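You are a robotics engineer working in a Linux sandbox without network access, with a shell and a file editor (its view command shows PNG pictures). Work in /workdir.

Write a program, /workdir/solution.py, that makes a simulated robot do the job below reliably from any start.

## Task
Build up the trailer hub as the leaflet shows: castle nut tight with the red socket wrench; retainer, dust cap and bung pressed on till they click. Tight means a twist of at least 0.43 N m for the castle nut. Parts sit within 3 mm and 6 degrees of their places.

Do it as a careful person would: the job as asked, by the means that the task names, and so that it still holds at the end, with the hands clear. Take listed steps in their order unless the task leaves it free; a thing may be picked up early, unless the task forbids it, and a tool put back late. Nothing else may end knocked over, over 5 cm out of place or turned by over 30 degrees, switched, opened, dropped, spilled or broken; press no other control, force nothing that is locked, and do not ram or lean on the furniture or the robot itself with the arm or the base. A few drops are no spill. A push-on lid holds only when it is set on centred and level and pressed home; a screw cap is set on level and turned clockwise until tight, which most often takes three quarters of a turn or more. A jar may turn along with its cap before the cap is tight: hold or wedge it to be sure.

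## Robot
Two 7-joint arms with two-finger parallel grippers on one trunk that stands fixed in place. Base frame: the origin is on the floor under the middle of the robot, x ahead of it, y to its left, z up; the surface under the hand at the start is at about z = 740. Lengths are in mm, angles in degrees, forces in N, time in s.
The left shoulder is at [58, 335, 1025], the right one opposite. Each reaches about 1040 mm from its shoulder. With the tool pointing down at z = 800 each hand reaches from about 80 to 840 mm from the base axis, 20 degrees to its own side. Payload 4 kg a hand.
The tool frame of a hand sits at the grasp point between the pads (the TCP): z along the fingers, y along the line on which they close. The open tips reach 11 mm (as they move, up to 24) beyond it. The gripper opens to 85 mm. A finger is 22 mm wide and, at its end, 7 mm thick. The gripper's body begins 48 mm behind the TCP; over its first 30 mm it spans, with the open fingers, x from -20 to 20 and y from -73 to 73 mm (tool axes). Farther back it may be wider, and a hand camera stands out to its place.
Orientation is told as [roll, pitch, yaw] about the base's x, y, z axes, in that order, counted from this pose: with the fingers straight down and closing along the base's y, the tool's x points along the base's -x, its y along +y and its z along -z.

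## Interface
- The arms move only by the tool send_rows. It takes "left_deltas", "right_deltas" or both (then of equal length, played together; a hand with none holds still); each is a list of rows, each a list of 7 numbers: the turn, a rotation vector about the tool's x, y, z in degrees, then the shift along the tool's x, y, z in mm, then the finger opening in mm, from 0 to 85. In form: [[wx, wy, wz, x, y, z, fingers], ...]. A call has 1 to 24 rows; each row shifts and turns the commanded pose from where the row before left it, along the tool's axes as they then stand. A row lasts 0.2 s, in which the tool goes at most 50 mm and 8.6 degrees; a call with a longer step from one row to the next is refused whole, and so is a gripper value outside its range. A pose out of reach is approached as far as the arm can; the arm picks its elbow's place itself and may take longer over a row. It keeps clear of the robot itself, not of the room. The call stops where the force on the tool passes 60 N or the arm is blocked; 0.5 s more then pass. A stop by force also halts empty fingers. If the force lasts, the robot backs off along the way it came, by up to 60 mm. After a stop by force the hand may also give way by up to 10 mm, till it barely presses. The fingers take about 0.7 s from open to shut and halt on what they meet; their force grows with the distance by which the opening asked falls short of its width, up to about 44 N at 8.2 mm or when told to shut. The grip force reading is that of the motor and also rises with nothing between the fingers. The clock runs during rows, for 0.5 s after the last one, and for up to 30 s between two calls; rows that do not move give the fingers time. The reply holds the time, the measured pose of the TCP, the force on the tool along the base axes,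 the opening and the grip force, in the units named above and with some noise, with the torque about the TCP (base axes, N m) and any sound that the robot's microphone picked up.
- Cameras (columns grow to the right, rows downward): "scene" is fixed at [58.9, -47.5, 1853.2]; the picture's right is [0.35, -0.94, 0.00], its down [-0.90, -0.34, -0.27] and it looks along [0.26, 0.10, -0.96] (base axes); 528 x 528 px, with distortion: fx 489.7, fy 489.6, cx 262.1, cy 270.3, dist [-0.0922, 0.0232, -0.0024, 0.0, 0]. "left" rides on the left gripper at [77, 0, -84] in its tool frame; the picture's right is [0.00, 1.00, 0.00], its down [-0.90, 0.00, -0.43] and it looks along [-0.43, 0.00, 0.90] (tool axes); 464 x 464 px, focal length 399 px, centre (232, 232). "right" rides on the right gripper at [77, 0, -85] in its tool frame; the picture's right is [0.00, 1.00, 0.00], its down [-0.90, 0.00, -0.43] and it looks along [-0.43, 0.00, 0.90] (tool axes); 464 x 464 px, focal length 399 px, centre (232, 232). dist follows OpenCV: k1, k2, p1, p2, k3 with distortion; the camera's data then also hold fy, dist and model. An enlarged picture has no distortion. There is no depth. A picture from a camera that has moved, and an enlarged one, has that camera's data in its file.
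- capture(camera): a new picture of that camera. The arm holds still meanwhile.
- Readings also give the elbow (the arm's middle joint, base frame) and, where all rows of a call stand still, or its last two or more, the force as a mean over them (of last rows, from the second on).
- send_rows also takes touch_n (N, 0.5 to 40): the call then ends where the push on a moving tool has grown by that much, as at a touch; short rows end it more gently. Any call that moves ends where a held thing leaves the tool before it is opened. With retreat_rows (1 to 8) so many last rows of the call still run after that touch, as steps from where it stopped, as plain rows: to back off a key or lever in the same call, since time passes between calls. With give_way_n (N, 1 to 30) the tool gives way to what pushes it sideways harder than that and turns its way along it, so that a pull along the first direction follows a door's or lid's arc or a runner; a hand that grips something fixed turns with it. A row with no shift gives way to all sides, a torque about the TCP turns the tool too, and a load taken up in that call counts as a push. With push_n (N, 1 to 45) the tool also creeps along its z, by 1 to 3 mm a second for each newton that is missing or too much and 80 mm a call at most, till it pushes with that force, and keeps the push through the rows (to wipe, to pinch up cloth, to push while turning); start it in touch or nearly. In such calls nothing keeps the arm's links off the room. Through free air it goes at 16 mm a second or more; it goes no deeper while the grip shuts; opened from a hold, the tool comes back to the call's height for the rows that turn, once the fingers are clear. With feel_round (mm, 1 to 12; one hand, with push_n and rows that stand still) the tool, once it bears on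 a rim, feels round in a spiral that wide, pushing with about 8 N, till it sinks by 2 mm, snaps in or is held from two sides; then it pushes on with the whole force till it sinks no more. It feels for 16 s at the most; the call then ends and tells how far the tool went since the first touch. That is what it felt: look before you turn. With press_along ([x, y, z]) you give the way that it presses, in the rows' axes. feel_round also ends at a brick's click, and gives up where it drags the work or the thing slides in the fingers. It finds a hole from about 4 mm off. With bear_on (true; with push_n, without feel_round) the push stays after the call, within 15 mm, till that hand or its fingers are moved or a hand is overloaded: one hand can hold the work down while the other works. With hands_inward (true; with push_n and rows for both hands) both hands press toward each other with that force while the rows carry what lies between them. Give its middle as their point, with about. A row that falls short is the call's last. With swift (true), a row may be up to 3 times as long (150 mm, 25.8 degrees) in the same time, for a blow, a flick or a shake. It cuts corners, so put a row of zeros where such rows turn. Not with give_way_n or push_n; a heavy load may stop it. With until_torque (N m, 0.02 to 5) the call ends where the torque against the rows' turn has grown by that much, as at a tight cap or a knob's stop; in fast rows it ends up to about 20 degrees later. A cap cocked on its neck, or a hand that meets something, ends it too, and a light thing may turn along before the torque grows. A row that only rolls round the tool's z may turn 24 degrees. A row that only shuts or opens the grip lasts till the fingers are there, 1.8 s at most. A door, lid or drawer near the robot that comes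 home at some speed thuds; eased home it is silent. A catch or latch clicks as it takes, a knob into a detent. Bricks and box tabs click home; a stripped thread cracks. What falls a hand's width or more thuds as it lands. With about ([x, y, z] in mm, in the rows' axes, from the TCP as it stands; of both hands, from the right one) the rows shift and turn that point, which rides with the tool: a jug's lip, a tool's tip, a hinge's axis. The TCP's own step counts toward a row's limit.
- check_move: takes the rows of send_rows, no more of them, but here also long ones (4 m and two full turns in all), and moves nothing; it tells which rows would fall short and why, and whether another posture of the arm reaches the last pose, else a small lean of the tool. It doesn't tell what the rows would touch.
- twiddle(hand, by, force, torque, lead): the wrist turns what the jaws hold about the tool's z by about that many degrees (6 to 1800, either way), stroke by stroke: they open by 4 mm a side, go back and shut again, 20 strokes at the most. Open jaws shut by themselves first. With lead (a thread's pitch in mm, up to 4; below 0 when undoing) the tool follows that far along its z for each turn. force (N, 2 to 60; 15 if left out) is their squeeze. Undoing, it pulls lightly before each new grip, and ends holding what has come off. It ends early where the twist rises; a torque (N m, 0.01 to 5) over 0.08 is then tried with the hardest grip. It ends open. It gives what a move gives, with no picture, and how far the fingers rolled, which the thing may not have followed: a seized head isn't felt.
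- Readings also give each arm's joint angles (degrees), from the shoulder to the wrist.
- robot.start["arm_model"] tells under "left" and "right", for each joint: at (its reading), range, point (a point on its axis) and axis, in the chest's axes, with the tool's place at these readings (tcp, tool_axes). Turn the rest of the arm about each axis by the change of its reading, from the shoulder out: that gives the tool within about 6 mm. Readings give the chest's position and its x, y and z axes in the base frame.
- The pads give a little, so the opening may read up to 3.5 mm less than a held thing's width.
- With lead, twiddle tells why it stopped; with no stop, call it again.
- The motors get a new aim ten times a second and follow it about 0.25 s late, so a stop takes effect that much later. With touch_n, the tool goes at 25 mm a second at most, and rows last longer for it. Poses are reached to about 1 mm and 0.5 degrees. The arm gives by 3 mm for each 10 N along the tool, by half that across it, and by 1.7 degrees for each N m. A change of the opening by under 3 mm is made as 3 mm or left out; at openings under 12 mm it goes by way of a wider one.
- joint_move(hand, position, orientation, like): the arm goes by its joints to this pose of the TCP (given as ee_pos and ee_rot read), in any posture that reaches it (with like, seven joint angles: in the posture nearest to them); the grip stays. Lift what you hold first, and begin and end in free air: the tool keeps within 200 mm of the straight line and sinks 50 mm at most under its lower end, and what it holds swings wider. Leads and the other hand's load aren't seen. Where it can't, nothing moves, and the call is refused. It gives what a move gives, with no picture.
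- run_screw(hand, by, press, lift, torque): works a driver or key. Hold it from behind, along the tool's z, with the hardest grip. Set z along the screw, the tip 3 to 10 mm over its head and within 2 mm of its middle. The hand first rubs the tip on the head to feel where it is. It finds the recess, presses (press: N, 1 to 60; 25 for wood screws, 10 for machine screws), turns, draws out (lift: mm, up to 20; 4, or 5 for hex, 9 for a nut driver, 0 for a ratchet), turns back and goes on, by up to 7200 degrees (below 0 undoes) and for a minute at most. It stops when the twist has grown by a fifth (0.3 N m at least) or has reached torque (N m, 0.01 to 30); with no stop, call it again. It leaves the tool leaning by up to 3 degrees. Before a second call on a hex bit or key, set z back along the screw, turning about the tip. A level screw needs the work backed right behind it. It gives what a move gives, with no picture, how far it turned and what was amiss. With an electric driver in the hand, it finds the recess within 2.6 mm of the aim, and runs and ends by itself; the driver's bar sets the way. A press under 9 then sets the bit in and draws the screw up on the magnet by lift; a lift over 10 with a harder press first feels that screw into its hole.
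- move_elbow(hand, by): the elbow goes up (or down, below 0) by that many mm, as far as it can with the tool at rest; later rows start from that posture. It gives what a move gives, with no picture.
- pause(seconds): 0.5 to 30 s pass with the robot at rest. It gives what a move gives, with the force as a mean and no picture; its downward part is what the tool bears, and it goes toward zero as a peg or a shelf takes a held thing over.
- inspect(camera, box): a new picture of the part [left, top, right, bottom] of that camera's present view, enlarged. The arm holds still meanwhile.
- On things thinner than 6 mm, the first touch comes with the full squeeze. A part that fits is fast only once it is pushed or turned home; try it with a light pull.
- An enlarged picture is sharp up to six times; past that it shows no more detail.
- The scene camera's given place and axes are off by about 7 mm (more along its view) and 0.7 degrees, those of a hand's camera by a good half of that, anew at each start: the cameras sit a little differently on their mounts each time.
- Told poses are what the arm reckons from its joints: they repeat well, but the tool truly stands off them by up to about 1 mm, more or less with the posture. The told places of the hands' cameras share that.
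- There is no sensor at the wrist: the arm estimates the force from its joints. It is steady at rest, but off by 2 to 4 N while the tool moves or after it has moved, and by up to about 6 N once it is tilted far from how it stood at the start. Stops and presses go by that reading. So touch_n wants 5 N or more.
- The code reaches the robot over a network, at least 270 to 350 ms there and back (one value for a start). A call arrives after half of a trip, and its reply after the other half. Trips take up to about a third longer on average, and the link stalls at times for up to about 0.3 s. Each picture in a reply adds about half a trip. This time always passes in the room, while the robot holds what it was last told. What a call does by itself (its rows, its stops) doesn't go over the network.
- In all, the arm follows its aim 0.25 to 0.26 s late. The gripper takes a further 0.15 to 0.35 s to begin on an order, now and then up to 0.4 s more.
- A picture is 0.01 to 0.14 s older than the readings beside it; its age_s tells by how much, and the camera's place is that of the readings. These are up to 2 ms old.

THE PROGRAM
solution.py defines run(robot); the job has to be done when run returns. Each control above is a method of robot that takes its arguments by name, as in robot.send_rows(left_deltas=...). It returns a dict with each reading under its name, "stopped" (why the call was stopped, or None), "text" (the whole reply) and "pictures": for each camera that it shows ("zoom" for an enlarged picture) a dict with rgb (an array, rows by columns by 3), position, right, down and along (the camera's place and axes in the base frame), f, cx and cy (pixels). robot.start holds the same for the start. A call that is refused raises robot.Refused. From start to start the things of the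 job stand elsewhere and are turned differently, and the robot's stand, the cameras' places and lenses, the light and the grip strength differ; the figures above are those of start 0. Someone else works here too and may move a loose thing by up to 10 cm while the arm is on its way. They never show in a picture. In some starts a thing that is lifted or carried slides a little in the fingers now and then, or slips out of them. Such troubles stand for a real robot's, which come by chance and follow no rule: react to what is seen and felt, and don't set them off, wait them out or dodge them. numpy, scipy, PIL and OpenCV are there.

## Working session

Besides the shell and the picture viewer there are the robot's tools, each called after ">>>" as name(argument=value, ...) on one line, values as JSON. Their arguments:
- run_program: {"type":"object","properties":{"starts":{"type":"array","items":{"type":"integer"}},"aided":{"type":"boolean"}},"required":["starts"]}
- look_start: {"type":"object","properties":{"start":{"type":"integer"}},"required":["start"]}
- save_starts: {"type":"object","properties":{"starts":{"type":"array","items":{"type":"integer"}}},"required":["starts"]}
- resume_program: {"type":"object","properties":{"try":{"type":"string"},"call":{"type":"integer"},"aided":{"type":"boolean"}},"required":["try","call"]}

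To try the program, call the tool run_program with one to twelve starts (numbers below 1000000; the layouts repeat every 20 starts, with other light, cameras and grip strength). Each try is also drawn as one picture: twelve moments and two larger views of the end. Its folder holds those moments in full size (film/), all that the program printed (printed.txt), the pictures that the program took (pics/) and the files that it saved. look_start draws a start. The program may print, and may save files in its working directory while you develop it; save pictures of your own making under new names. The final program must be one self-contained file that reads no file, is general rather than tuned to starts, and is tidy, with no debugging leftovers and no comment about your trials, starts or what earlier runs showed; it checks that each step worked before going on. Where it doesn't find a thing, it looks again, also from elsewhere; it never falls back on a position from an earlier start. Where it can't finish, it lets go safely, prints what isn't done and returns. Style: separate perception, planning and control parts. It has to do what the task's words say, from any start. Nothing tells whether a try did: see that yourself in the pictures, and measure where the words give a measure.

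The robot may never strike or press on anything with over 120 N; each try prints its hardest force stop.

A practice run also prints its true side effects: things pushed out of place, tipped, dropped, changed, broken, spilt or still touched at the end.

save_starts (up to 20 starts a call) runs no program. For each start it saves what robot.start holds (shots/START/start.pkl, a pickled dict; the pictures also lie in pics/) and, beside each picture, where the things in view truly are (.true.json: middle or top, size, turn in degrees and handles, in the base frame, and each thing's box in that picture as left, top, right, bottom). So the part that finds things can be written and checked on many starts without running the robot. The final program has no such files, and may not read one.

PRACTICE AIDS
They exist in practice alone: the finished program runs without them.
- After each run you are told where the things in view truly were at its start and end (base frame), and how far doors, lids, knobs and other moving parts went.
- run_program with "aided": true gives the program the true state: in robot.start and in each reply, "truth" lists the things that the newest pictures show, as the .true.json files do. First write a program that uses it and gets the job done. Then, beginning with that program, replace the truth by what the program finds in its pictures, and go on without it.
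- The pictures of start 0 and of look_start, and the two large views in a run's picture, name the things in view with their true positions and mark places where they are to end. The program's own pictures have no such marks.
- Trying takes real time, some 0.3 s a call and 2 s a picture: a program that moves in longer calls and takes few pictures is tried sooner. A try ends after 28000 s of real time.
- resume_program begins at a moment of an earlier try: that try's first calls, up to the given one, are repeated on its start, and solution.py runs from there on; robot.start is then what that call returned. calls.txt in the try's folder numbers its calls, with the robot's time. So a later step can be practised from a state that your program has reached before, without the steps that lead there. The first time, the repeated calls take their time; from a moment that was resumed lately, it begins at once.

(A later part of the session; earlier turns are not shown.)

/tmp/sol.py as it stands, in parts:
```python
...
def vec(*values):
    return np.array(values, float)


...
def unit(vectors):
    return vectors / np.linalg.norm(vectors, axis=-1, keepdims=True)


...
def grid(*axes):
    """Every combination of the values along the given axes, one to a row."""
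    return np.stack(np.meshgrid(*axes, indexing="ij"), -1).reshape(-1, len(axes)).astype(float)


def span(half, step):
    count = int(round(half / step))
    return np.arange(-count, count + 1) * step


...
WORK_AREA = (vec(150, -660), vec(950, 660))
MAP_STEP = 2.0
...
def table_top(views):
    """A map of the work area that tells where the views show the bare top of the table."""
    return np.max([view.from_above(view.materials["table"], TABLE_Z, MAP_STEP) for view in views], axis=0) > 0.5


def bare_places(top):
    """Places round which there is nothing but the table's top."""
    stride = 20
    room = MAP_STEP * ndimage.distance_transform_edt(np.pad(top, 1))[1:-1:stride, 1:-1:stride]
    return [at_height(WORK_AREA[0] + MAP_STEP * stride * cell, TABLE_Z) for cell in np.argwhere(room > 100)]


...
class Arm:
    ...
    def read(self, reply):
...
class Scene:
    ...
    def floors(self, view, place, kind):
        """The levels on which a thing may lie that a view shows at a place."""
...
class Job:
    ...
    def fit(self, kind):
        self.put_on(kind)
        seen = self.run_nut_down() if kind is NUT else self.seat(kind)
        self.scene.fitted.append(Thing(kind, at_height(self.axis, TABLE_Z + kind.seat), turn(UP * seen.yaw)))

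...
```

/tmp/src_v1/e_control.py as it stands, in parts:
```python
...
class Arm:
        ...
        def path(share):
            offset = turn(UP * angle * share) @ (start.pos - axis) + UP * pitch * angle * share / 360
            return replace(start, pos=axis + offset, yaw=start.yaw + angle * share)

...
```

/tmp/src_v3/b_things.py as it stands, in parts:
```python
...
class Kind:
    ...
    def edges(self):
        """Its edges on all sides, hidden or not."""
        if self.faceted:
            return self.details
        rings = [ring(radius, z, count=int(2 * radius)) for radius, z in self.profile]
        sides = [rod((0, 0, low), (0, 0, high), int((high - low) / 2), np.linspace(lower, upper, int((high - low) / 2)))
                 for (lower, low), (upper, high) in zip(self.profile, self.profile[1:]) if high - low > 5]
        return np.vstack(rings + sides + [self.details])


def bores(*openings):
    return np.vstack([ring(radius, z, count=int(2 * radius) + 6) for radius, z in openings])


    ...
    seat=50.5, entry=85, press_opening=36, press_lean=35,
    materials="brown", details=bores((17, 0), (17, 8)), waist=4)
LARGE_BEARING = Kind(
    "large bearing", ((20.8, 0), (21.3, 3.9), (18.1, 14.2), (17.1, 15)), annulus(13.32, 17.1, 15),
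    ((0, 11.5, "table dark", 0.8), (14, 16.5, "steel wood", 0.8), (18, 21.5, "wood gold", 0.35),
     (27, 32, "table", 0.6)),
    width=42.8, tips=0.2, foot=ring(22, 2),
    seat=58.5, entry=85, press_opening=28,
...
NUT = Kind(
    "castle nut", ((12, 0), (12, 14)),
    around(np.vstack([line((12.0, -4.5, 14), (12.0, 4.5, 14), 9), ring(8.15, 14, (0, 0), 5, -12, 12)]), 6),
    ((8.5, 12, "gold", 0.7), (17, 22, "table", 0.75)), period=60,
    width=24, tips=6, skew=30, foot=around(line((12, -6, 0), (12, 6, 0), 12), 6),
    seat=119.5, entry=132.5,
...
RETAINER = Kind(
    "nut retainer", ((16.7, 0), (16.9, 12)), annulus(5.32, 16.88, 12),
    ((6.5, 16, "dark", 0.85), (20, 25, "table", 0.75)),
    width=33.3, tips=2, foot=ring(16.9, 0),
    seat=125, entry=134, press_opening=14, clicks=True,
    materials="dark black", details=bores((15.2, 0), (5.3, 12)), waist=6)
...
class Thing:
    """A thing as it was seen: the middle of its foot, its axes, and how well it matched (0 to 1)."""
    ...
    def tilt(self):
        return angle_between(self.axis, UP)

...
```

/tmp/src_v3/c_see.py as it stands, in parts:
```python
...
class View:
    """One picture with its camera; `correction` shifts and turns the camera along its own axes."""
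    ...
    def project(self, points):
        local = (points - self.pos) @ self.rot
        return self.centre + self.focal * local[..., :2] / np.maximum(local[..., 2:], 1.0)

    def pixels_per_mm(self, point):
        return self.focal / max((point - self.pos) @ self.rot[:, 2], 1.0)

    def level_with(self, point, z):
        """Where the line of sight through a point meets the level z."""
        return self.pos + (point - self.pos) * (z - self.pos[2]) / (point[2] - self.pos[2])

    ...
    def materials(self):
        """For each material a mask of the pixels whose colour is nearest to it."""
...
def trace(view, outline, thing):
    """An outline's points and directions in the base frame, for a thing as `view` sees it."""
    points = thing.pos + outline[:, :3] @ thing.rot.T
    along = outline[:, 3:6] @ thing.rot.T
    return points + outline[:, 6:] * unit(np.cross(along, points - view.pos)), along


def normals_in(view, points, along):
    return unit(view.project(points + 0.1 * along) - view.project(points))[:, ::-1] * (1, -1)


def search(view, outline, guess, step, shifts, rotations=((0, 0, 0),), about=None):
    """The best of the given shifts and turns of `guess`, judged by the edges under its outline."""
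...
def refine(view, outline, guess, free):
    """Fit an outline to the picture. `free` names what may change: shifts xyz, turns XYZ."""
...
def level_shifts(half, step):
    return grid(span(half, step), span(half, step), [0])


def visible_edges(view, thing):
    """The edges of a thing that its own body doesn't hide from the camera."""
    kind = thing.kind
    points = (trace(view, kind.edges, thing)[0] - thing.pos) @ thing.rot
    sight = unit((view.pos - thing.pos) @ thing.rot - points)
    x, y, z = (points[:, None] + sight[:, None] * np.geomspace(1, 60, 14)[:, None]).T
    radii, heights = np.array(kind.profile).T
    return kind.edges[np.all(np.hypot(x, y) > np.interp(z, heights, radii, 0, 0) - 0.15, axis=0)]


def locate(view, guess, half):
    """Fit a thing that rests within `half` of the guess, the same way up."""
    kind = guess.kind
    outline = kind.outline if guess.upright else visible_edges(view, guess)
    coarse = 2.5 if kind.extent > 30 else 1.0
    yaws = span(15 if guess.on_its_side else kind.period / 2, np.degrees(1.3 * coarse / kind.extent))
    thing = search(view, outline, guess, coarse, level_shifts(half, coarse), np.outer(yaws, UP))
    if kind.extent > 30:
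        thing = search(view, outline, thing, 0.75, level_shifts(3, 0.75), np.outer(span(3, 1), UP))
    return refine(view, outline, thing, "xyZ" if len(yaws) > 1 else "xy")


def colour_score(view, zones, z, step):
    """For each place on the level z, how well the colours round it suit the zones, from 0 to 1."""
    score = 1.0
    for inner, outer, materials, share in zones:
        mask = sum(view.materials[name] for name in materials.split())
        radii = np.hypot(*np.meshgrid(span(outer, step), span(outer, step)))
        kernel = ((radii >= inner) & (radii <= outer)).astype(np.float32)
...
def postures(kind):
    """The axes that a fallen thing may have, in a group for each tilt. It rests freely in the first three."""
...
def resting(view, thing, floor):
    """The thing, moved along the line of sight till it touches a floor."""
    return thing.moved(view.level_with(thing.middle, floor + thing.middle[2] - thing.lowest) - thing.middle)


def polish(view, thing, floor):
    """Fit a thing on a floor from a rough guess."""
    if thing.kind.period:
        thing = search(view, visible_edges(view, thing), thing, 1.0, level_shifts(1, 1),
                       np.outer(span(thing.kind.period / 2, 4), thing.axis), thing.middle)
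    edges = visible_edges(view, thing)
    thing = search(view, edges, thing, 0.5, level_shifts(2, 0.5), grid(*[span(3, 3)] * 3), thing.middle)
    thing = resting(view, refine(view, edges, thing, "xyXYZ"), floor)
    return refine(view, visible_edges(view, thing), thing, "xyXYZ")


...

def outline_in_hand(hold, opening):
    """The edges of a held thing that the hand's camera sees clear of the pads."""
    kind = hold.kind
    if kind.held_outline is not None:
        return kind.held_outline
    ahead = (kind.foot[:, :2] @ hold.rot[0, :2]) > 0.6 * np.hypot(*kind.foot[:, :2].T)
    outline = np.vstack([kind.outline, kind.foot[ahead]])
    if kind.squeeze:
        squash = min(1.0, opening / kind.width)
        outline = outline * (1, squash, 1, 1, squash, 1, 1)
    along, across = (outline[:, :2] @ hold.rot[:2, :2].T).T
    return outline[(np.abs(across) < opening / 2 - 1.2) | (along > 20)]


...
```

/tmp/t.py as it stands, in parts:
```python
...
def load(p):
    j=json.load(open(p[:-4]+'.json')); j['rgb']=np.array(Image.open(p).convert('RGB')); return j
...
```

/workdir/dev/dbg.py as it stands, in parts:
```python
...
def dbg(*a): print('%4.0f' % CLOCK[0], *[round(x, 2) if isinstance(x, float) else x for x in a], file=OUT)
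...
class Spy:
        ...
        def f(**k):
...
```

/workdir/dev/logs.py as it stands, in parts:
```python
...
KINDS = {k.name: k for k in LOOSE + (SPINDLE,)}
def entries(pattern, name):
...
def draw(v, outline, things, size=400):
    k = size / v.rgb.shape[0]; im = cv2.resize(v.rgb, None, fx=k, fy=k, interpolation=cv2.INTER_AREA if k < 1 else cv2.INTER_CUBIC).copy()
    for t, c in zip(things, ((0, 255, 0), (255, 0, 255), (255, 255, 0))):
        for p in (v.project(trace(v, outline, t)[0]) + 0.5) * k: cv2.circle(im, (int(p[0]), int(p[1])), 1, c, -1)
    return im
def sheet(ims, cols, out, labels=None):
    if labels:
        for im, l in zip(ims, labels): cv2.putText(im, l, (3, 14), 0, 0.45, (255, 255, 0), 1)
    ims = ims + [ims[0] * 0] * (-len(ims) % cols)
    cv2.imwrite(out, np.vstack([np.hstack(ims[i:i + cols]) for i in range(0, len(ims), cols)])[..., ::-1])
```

View /tmp/h.png

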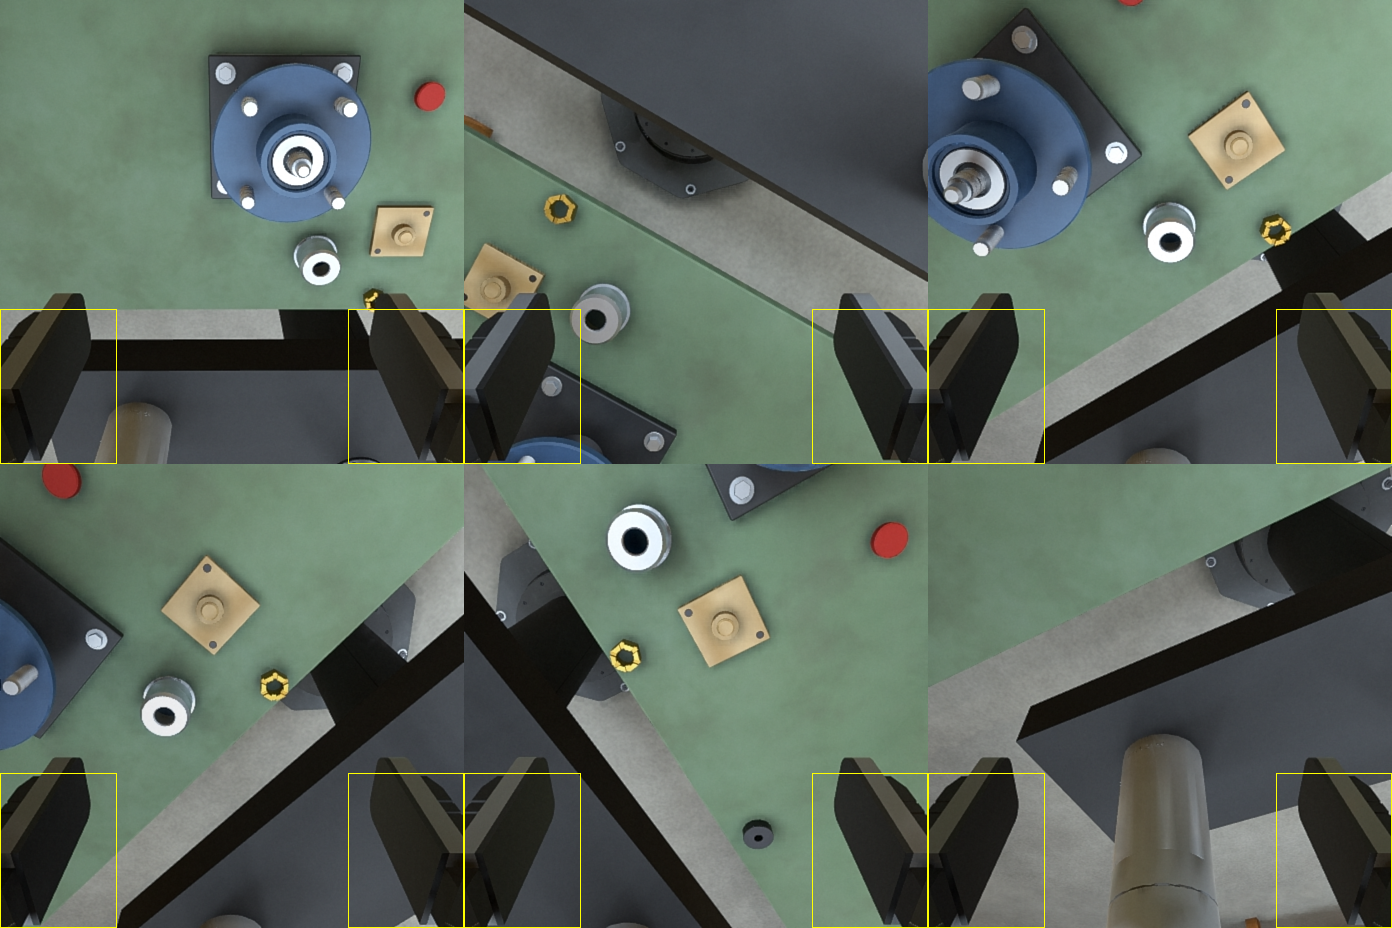

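```bash
cd /workdir; python3 - <<'EOF'
import re
p='src/c_see.py'; s=open(p).read()
old=s[s.index('def visible_edges'):s.index('def locate(view, guess, half)')]
new='''def visible_edges(view, thing):
    """The edges of a thing that its own body doesn't hide from the camera."""
    kind = thing.kind
    points = (trace(view, kind.edges, thing)[0] - thing.pos) @ thing.rot
    sight = unit((view.pos - thing.pos) @ thing.rot - points)
    x, y, z = (points[:, None] + sight[:, None] * np.geomspace(1, 60, 14)[:, None]).T
    radii, heights = np.array(kind.profile).T
    return kind.edges[np.all(np.hypot(x, y) > np.interp(z, heights, radii, 0, 0) - 0.15, axis=0)]


def telling_edges(view, thing):
    """A pick of a thing's visible edges, in which those that coincide count once and no direction prevails.

    It has more points the longer the edges are in the picture.
    """
    edges = visible_edges(view, thing)
    points, along = trace(view, edges, thing)
    places, normals = view.project(points) / view.pixels_per_mm(thing.middle), normals_in(view, points, along)
    offsets, alike = places - places[:, None], (normals @ normals.T) ** 8
    across = (offsets * normals).sum(2)
    lengths = 5.3 / (alike * np.exp(-(offsets ** 2).sum(2) / 9 - (across / 0.8) ** 2)).sum(1)
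    marks = np.cumsum(lengths / (alike @ lengths) ** POWER)
    count = int(lengths.sum() / 2)
    return edges[np.searchsorted(marks, marks[-1] * (np.arange(count) + 0.5) / count)]

POWER = 0.7

'''
s=s.replace(old,new)
s=s.replace("outline = kind.outline if guess.upright else visible_edges(view, guess)","outline = kind.outline if guess.upright else telling_edges(view, guess)")
old=s[s.index('def polish'):s.index('def outline_in_hand')]
new='''def polish(view, thing, floor, leaning):
    """Fit a thing on a floor from a rough guess; only a leaning thing may change its tilt."""
    if thing.kind.period and (leaning or not thing.on_its_side):
        thing = search(view, telling_edges(view, thing), thing, 1.0, level_shifts(1, 1),
                       np.outer(span(thing.kind.period / 2, 4), thing.axis), thing.middle)
    tilts, free = (span(3, 3), "xyXYZ") if leaning else ([0], "xyZ")
    edges = telling_edges(view, thing)
    thing = search(view, edges, thing, 0.5, level_shifts(2, 0.5), grid(tilts, tilts, span(3, 3)), thing.middle)
    thing = resting(view, refine(view, edges, thing, free), floor)
    return refine(view, telling_edges(view, thing), thing, free)


def locate_fallen(view, kind, place, floors):
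    """Fit a thing that the camera sees near a place; it may lie any way up, on any of the floors."""
    def evidence(thing, chance):
        return (thing.match - chance) * np.sqrt(len(telling_edges(view, thing)))

    fits = []
    for floor in floors:
        groups = []
        for group in postures(kind):
            things = [resting(view, Thing(kind, place - kind.colour_share * kind.height * rot[:, 2], rot), floor)
                      for rot in group]
            things = [search(view, telling_edges(view, thing), thing, 1.0, level_shifts(12, 1)) for thing in things]
            groups.append(sorted(things, key=lambda thing: -thing.match)[:2])
        leaning = sorted(sum(groups[3:], []), key=lambda thing: -evidence(thing, 0.1))[:4]
        fits += [(polish(view, thing, floor, False), 1.0) for thing in sum(groups[:3], [])]
        fits += [(polish(view, thing, floor, True), 0.8) for thing in leaning]
    dbg('    fits', sorted([(round(evidence(t, 0.3) * w, 1), round(t.match, 2), round(t.tilt), round(t.lowest)) for t, w in fits])[::-1][:5])
    return max(fits, key=lambda fit: evidence(fit[0], 0.3) * fit[1])[0]


'''
s=s.replace(old,new)
open(p,'w').write(s)
p='src/b_things.py'; s=open(p).read()
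s=s.replace("if high - low > 5]","if high - low > 3.5]").replace('materials="brown", details=bores((17, 0), (17, 8)), waist=4)','materials="brown", details=bores((17, 0), (17, 8)), waist=4, reversible=True)')
open(p,'w').write(s)
EOF
dev/build.sh
cat > dev/mkset.py <<'EOF'
# collect pictures of fallen things (and of false candidates) in one file
from logs import *
S=[]
def pack(v): return {k:v.__dict__[k] for k in ('rgb','focal','centre','pos','rot')}
seen=set()
for run,v,a,tr,t in entries('0[3-9]*','locate_fallen'):
    k,place=a[0],a[1]; floors=a[2] if len(a)>2 and isinstance(a[2],list) else [740.]
    key=(run,k.name,tuple(np.round(place/6)),tuple(np.round(v.pos/20)))
    if key in seen: continue
    seen.add(key); S.append(dict(run=run,t=t,view=pack(v),kind=k.name,place=place,floors=floors,truth=tr.get(k.name)))
for run,v,a,tr,t in entries('03[678]*','zoom'):
    g=a[0]; k=g.kind
    if run.startswith('036') and k is not RETAINER and k is not NUT: continue
    place=g.middle
    if k is LARGE_BEARING:
        m=v.materials['steel']; c=ndimage.center_of_mass(m); d=v.rot@vec((c[1]-v.centre[0])/v.focal,(c[0]-v.centre[1])/v.focal,1); place=v.level_with(v.pos+d,750)
    S.append(dict(run=run,t=t,view=pack(v),kind=k.name,place=place,floors=[740.],truth=dict(centre=list(place),tilt=round(g.tilt),yaw=0,rough=True)))
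pickle.dump(S,open('/tmp/fallen.pkl','wb')); print(len(S))
EOF
cat > dev/t_set.py <<'EOF'
from logs import *
import sys,time,multiprocessing as mp
S=pickle.load(open('/tmp/fallen.pkl','rb'))
def view(s):
    v=View.__new__(View); v.__dict__.update(s['view']); return v
def positive(s):
    v=view(s); T=s['truth']
    return bool(T) and T['centre'][2]>700 and np.linalg.norm(v.project(vec(*T['centre']))-v.project(s['place']))/v.pixels_per_mm(s['place'])<(22 if s['kind'][:3] not in('red','hub') else 45)
def one(i):
    s=S[i]; v=view(s); t0=time.process_time(); f=locate_fallen(v,KINDS[s['kind']],s['place'],s['floors'])
    return i,f.pos,f.rot,f.match,time.process_time()-t0
if __name__=='__main__':
    mode=sys.argv[1]; kinds=sys.argv[2].split(',') if len(sys.argv)>2 else ['']
    idx=[i for i,s in enumerate(S) if positive(s)==(mode=='pos') and any(s['kind'].startswith(k) for k in kinds)]
    cv2.setNumThreads(1)
    with mp.Pool(2) as P: R=P.map(one,idx,1)
    if mode=='neg': print(len(R),np.round(sorted(r[3] for r in R)[::-1][:40],2).tolist()); R=sorted(R,key=lambda r:-r[3])[:18]
    ims=[];lab=[]
    for i,pos,rot,m,dt in R:
        s=S[i]; v=view(s); f=Thing(KINDS[s['kind']],pos,rot,m); T=s['truth']
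        if mode=='pos': print(i,s['run'][:3],s['kind'][:9],round(s['t']),'m %.2f'%m,'tilt',round(f.tilt),'/',T['tilt'],'' if T.get('rough') else f.middle-T['centre'],'%.1fs'%dt)
        ims.append(draw(v,telling_edges(v,f),[f],220)); lab.append('%d %s %d %.2f'%(i,s['kind'][:7],f.tilt,m))
    sheet(ims,8 if len(ims)>18 else 6,'/tmp/h.png',lab)
EOF
cd dev; export OMP_NUM_THREADS=1 OPENBLAS_NUM_THREADS=1; python3 mkset.py; time python3 t_set.py pos
```

```text
284
0 039 spindle w 429 m 0.97 tilt 0 / 0 [-0.6  0.1  0. ] 2.7s
1 039 spindle w 476 m 0.95 tilt 0 / 0 [-0.2 -0.3  0. ] 2.8s
2 039 spindle w 500 m 0.93 tilt 0 / 0 [0.4 0.1 0. ] 2.6s
3 039 spindle w 527 m 0.96 tilt 0 / 0 [-0.1 -0.5  0. ] 2.5s
10 039 large bea 292 m 0.79 tilt 180 / 180 [0.4 1.7 0.5] 4.8s
11 039 large bea 334 m 0.82 tilt 180 / 180 [1.1 1.3 0.5] 4.9s
27 039 hub casti 278 m 0.68 tilt 0 / 0 [ 0.  -0.3  0. ] 18.1s
29 039 hub casti 333 m 0.21 tilt 40 / 0 [ 8.4 17.9 14.8] 17.6s
30 039 hub casti 343 m 0.67 tilt 0 / 0 [ 0.  -0.1  0. ] 18.2s
31 039 hub casti 353 m 0.64 tilt 0 / 0 [ 0.  -0.6  0. ] 18.1s
32 039 hub casti 398 m 0.65 tilt 0 / 0 [-0.  -0.5  0. ] 17.3s
33 039 hub casti 408 m 0.19 tilt 90 / 0 [  6.8 -48.5  29.1] 16.8s
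34 039 hub casti 418 m 0.67 tilt 0 / 0 [-0.  -0.4  0. ] 15.5s
35 039 hub casti 472 m 0.24 tilt 26 / 0 [-10.3   1.    9. ] 16.5s
36 039 hub casti 482 m 0.24 tilt 33 / 0 [-13.5  -5.3  10.2] 17.9s
37 039 hub casti 491 m 0.64 tilt 0 / 0 [ 0.1 -0.6  0. ] 19.1s
38 040 grease se 130 m 0.60 tilt 90 / 90 [ 1.  -0.3  0.7] 3.7s
39 040 grease se 160 m 0.65 tilt 90 / 90 [0.5 0.3 0.7] 3.7s
40 040 grease se 176 m 0.59 tilt 90 / 90 [0.3 0.7 0.7] 3.7s
41 040 grease se 228 m 0.67 tilt 89 / 90 [0.6 0.6 0.7] 3.8s
42 040 grease se 240 m 0.67 tilt 90 / 90 [0.4 0.4 0.7] 3.9s
43 040 grease se 290 m 0.88 tilt 0 / 0 [-0.5  0.2  0. ] 3.5s
44 040 grease se 341 m 0.61 tilt 90 / 90 [-0.3  1.1  0.7] 3.2s
45 040 grease se 353 m 0.64 tilt 90 / 90 [-0.8  0.5  0.7] 2.5s
46 040 grease se 406 m 0.87 tilt 0 / 90 [ -1.7   1.2 -20. ] 2.6s
49 040 grease se 493 m 0.69 tilt 91 / 90 [ 0.3  0.7 -0.3] 2.6s
50 040 grease se 505 m 0.58 tilt 90 / 90 [ 0.1  0.2 -0.3] 2.7s
51 040 grease se 554 m 0.91 tilt 0 / 0 [-0.4  0.4  0. ] 2.7s
58 040 large bea 754 m 0.92 tilt 0 / 0 [ 0.  -0.3  0.5] 7.7s
59 040 hub casti 874 m 0.54 tilt 0 / 0 [2.3 1.3 0. ] 18.9s
61 040 small bea 997 m 0.96 tilt 0 / 0 [-0.3  0.6  0.5] 4.2s
87 040 castle nu 1730 m 0.97 tilt 90 / 90 [-0.2  0.6  0. ] 4.5s
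88 040 castle nu 1773 m 1.00 tilt 90 / 90 [-0.6  0.4  0. ] 4.3s
89 040 castle nu 1824 m 0.85 tilt 0 / 0 [0.2 0.2 0. ] 4.5s
113 040 nut retai 2166 m 0.86 tilt 180 / 180 [ 0.8 -0.   0. ] 3.5s
114 040 nut retai 2262 m 0.96 tilt 0 / 0 [0.7 0.1 0. ] 3.6s
115 040 dust cap 2340 m 0.65 tilt 95 / 95 [0.1 0.4 0.3] 8.1s
116 040 dust cap 2350 m 0.52 tilt 95 / 95 [0.7 0.8 0.3] 8.1s
117 040 dust cap 2363 m 0.70 tilt 95 / 95 [0.2 0.9 0.3] 7.8s
118 040 dust cap 2412 m 0.59 tilt 95 / 95 [0.7 0.3 0.3] 7.6s
119 040 dust cap 2464 m 0.80 tilt 0 / 0 [0.9 0.2 0. ] 8.0s
120 040 rubber bu 2556 m 0.65 tilt 0 / 180 [ -15.2  -42.  -110. ] 7.1s
121 040 rubber bu 2585 m 0.68 tilt 16 / 180 [-24.8 -11.4 -98. ] 9.0s
122 040 rubber bu 2614 m 0.97 tilt 43 / 44 [-0.1  0.4  0.3] 3.1s
123 040 rubber bu 2660 m 1.00 tilt 0 / 0 [-0.4  0.6  0. ] 3.2s
124 040 red socke 2808 m 0.30 tilt 151 / 55 [-4.4  0.   4.5] 8.9s
125 040 red socke 2819 m 0.27 tilt 152 / 55 [8.6 0.8 4.7] 8.5s
126 040 red socke 2833 m 0.22 tilt 166 / 55 [-7.8 17.6  5.6] 8.4s
127 040 red socke 2848 m 0.23 tilt 48 / 55 [-2.1 -9.9  4.5] 8.9s
128 040 red socke 2857 m 0.22 tilt 151 / 55 [-1.  24.4  4.4] 9.0s
129 040 red socke 2880 m 0.34 tilt 151 / 55 [-0.4  5.8  4.4] 8.7s
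130 040 red socke 2891 m 0.33 tilt 32 / 55 [-1.8 -8.3  7.5] 9.0s
131 040 red socke 2904 m 0.23 tilt 15 / 55 [ 3.1 -4.6  7.2] 9.3s
132 040 red socke 2922 m 0.19 tilt 155 / 55 [18.2 48.6  5.3] 9.5s
133 040 red socke 2941 m 0.25 tilt 164 / 55 [-0.6  3.2  5.4] 9.0s
134 040 red socke 2950 m 0.22 tilt 34 / 55 [-4.4 -6.2  7.3] 8.2s
135 040 red socke 2959 m 0.22 tilt 151 / 55 [-2.6 -0.4  4.4] 8.0s
136 040 red socke 2986 m 0.22 tilt 150 / 55 [-0.8  5.6  4.3] 7.5s
137 040 red socke 3002 m 0.26 tilt 168 / 55 [3.5 2.1 5.4] 7.5s
138 040 red socke 3012 m 0.22 tilt 39 / 55 [ 1.5 -9.   6. ] 7.3s
141 040 grease se 143 m 0.62 tilt 22 / 22 [-0.2 -0.1  0. ] 2.9s
142 040 grease se 154 m 0.35 tilt 32 / 22 [3.4 5.6 3.4] 2.9s
144 040 grease se 212 m 0.89 tilt 0 / 0 [0.2 0.5 0. ] 3.1s
254 040 grease se 138 m 0.24 tilt 29 / 159 [0.6 4.2 2.8] 3.4s
255 040 grease se 150 m 0.52 tilt 15 / 159 [ 0.4 -3.4 -1.7] 3.9s
256 036 castle nu 348 m 0.99 tilt 90 / 90  4.5s
257 036 castle nu 352 m 0.89 tilt 90 / 90  4.2s
258 036 castle nu 391 m 0.87 tilt 180 / 180  4.6s
259 036 castle nu 394 m 0.88 tilt 180 / 180  4.5s
260 036 nut retai 510 m 0.74 tilt 90 / 90  3.2s
261 036 nut retai 513 m 0.82 tilt 90 / 90  3.6s
262 036 nut retai 554 m 0.85 tilt 180 / 180  3.8s
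263 036 nut retai 558 m 0.78 tilt 180 / 180  3.7s
264 037 dust cap 169 m 0.57 tilt 95 / 95  8.5s
265 037 dust cap 172 m 0.69 tilt 95 / 95  7.8s
266 037 dust cap 214 m 0.74 tilt 180 / 180  8.1s
267 037 dust cap 217 m 0.74 tilt 180 / 180  8.0s
268 037 castle nu 380 m 0.93 tilt 90 / 90  4.4s
269 037 castle nu 384 m 0.87 tilt 90 / 90  4.3s
270 037 castle nu 423 m 0.88 tilt 180 / 180  3.9s
271 037 castle nu 427 m 0.85 tilt 180 / 180  3.7s
272 037 small bea 604 m 0.74 tilt 72 / 72  3.8s
273 037 small bea 607 m 0.90 tilt 73 / 72  3.8s
274 037 small bea 654 m 0.90 tilt 180 / 180  3.8s
275 037 small bea 658 m 0.87 tilt 180 / 180  3.7s
276 038 large bea 168 m 0.71 tilt 180 / 108  4.3s
277 038 large bea 171 m 0.73 tilt 180 / 108  4.5s
278 038 rubber bu 360 m 0.58 tilt 90 / 90  3.1s
279 038 rubber bu 363 m 0.82 tilt 90 / 90  2.9s
280 038 rubber bu 405 m 0.99 tilt 180 / 180  3.1s
281 038 rubber bu 409 m 0.94 tilt 180 / 180  2.7s
282 038 red socke 560 m 0.23 tilt 160 / 100  8.5s
283 038 red socke 564 m 0.29 tilt 41 / 100  8.6s/tmp/sol.py:56: RuntimeWarning: invalid value encountered in divide
  return vectors / np.linalg.norm(vectors, axis=-1, keepdims=True)
/tmp/sol.py:56: RuntimeWarning: invalid value encountered in divide
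  return vectors / np.linalg.norm(vectors, axis=-1, keepdims=True)
/tmp/sol.py:56: RuntimeWarning: invalid value encountered in divide
  return vectors / np.linalg.norm(vectors, axis=-1, keepdims=True)

real	5m16.498s
user	10m18.125s
sys	0m7.649s
```

View /tmp/h.png

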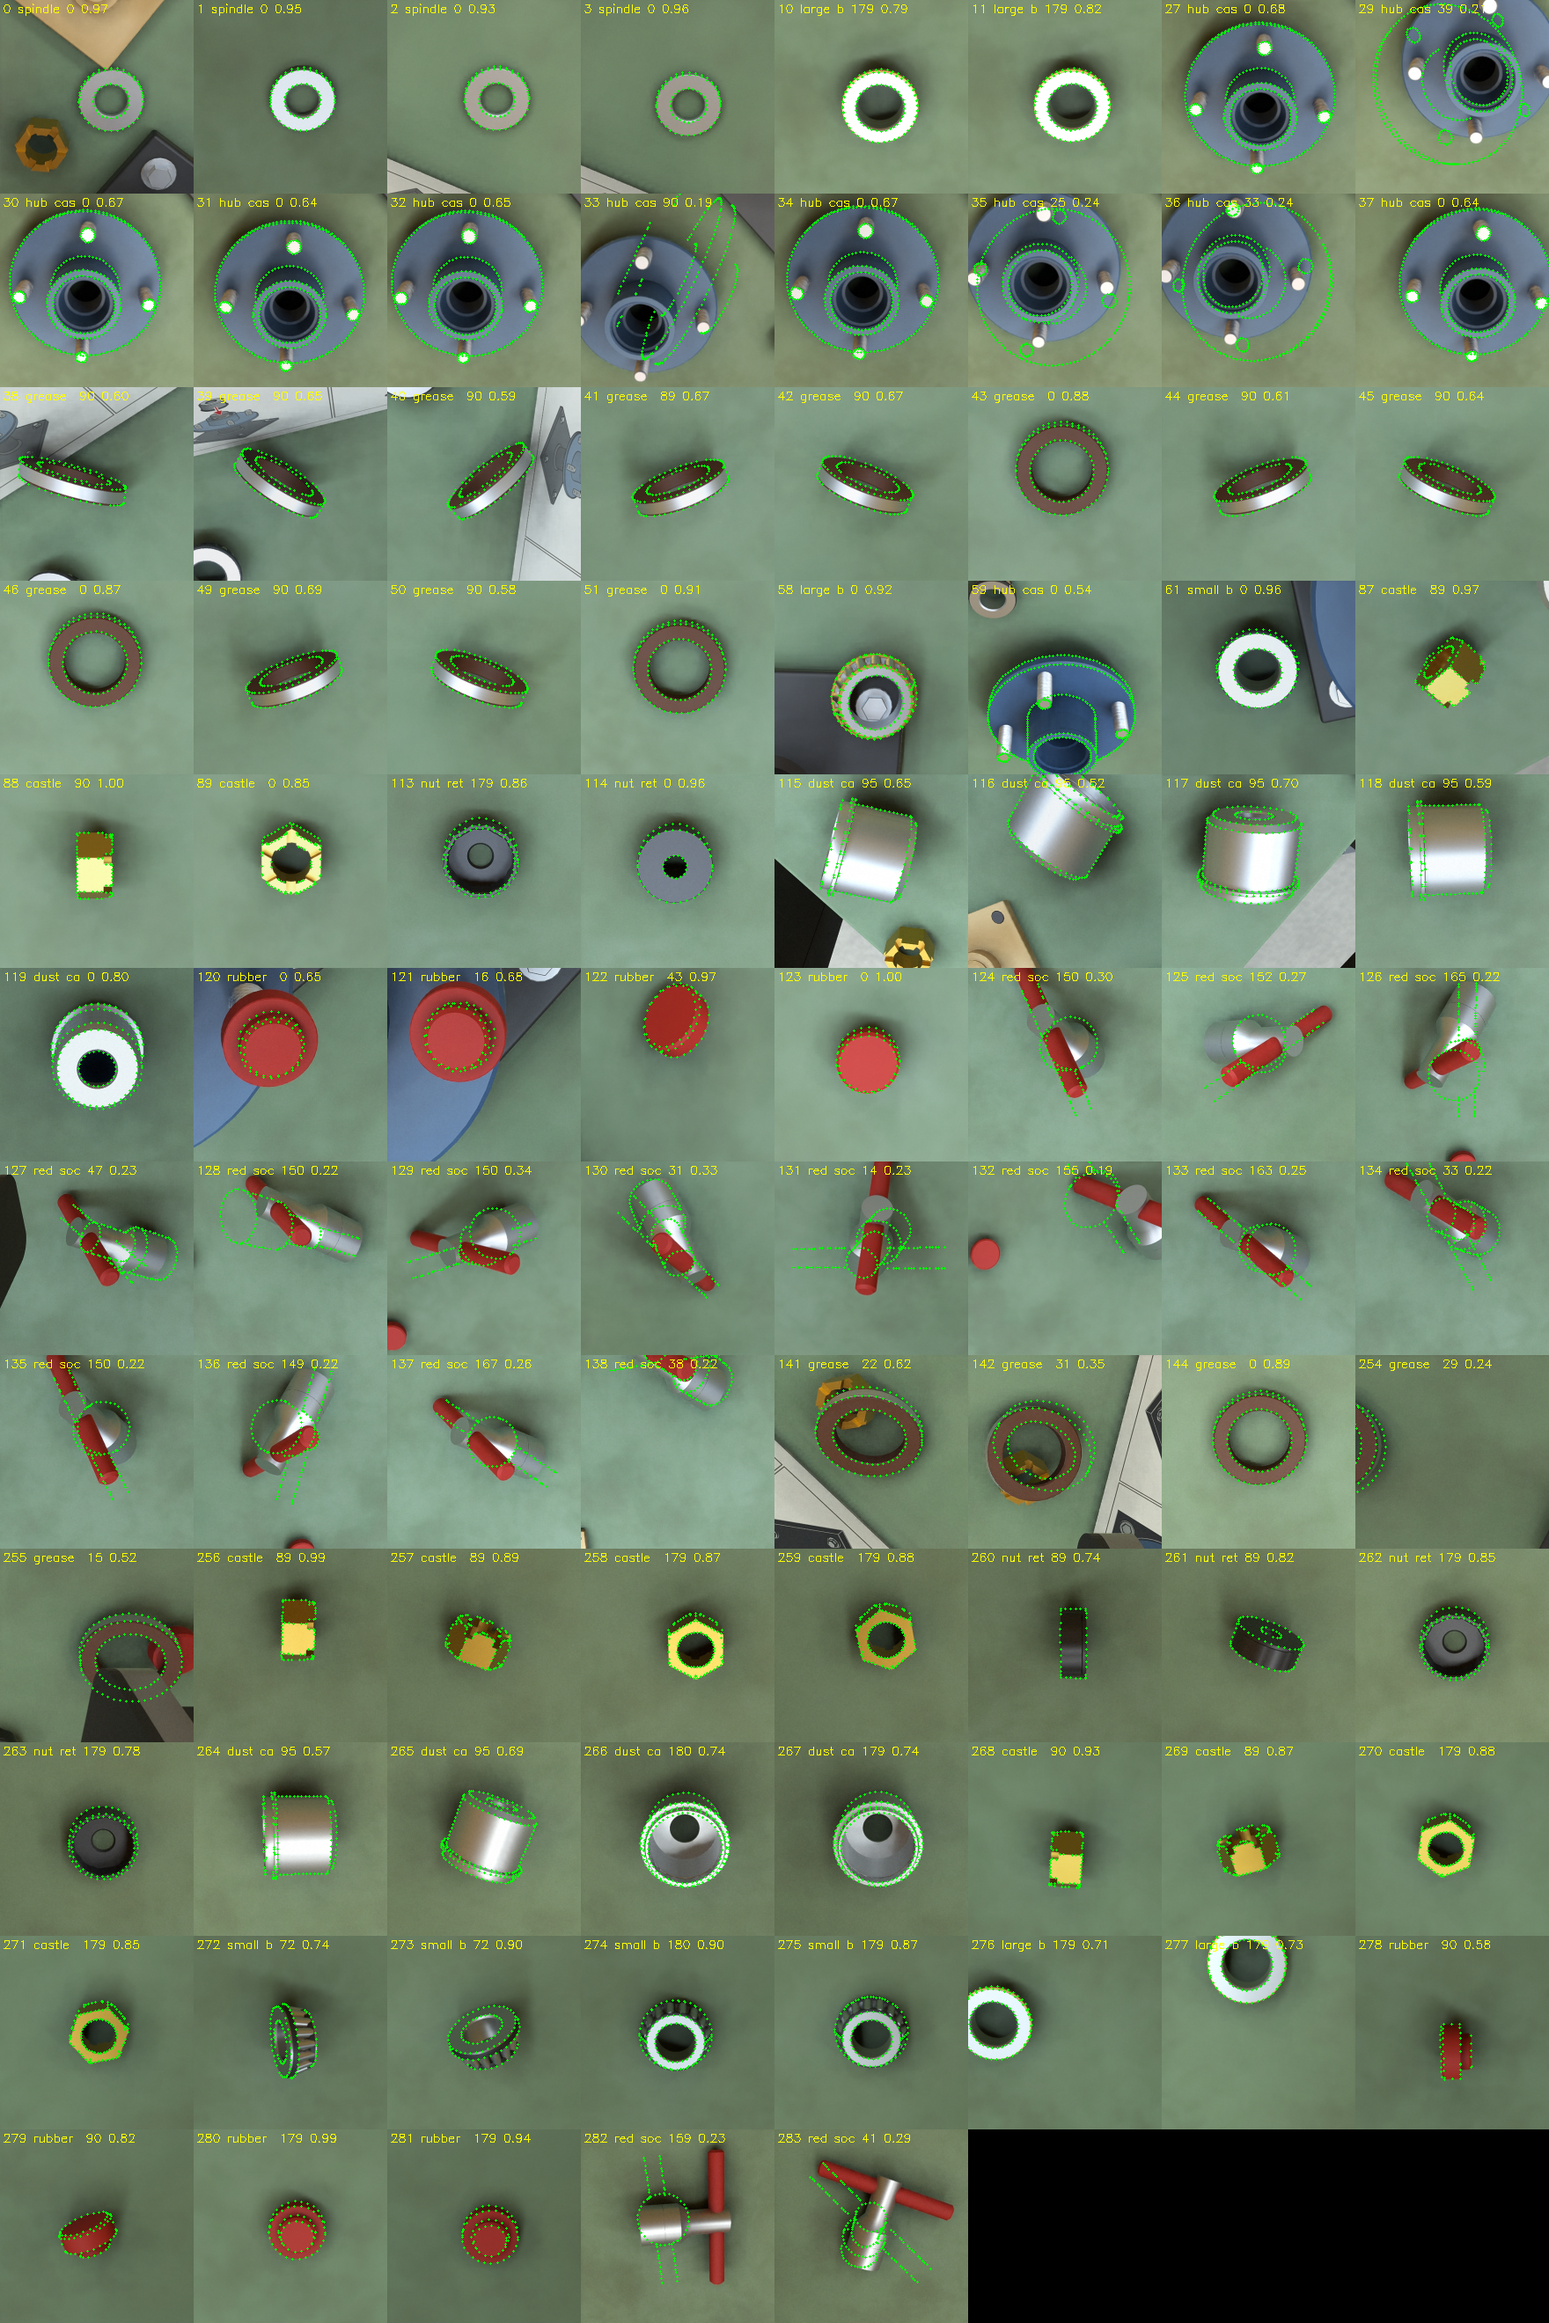

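```bash
cd /workdir/dev; cat > /tmp/t3.py <<'EOF'
import sys,json; sys.path.insert(0,'/workdir/dev')
from logs import *
from PIL import Image
def load(p):
    j=json.load(open(p[:-4]+'.json')); j['rgb']=np.array(Image.open(p).convert('RGB')); return j
ims=[]
for run in ('040_start0','040_start1','040_start3','039_start2','039_start5','039_start6'):
    fs=[p for p in sorted(glob.glob('/workdir/runs/%s/pics/*t.png'%run),key=lambda f:int(f.split('/')[-1].split('_')[0])) if '/000' not in p][:8]
    top=table_top([View(load(p)) for p in fs])
    im=np.dstack([top.astype(np.uint8)*160]*3).copy()
    for p in bare_places(top):
        r,c=(p[:2]-WORK_AREA[0])/MAP_STEP; cv2.circle(im,(int(c),int(r)),3,(255,0,0),-1)
    ims.append(im[::-1,::-1].copy())
sheet(ims,2,'/tmp/h.png')
EOF
python3 /tmp/t3.py
```

```text
(no output)
```

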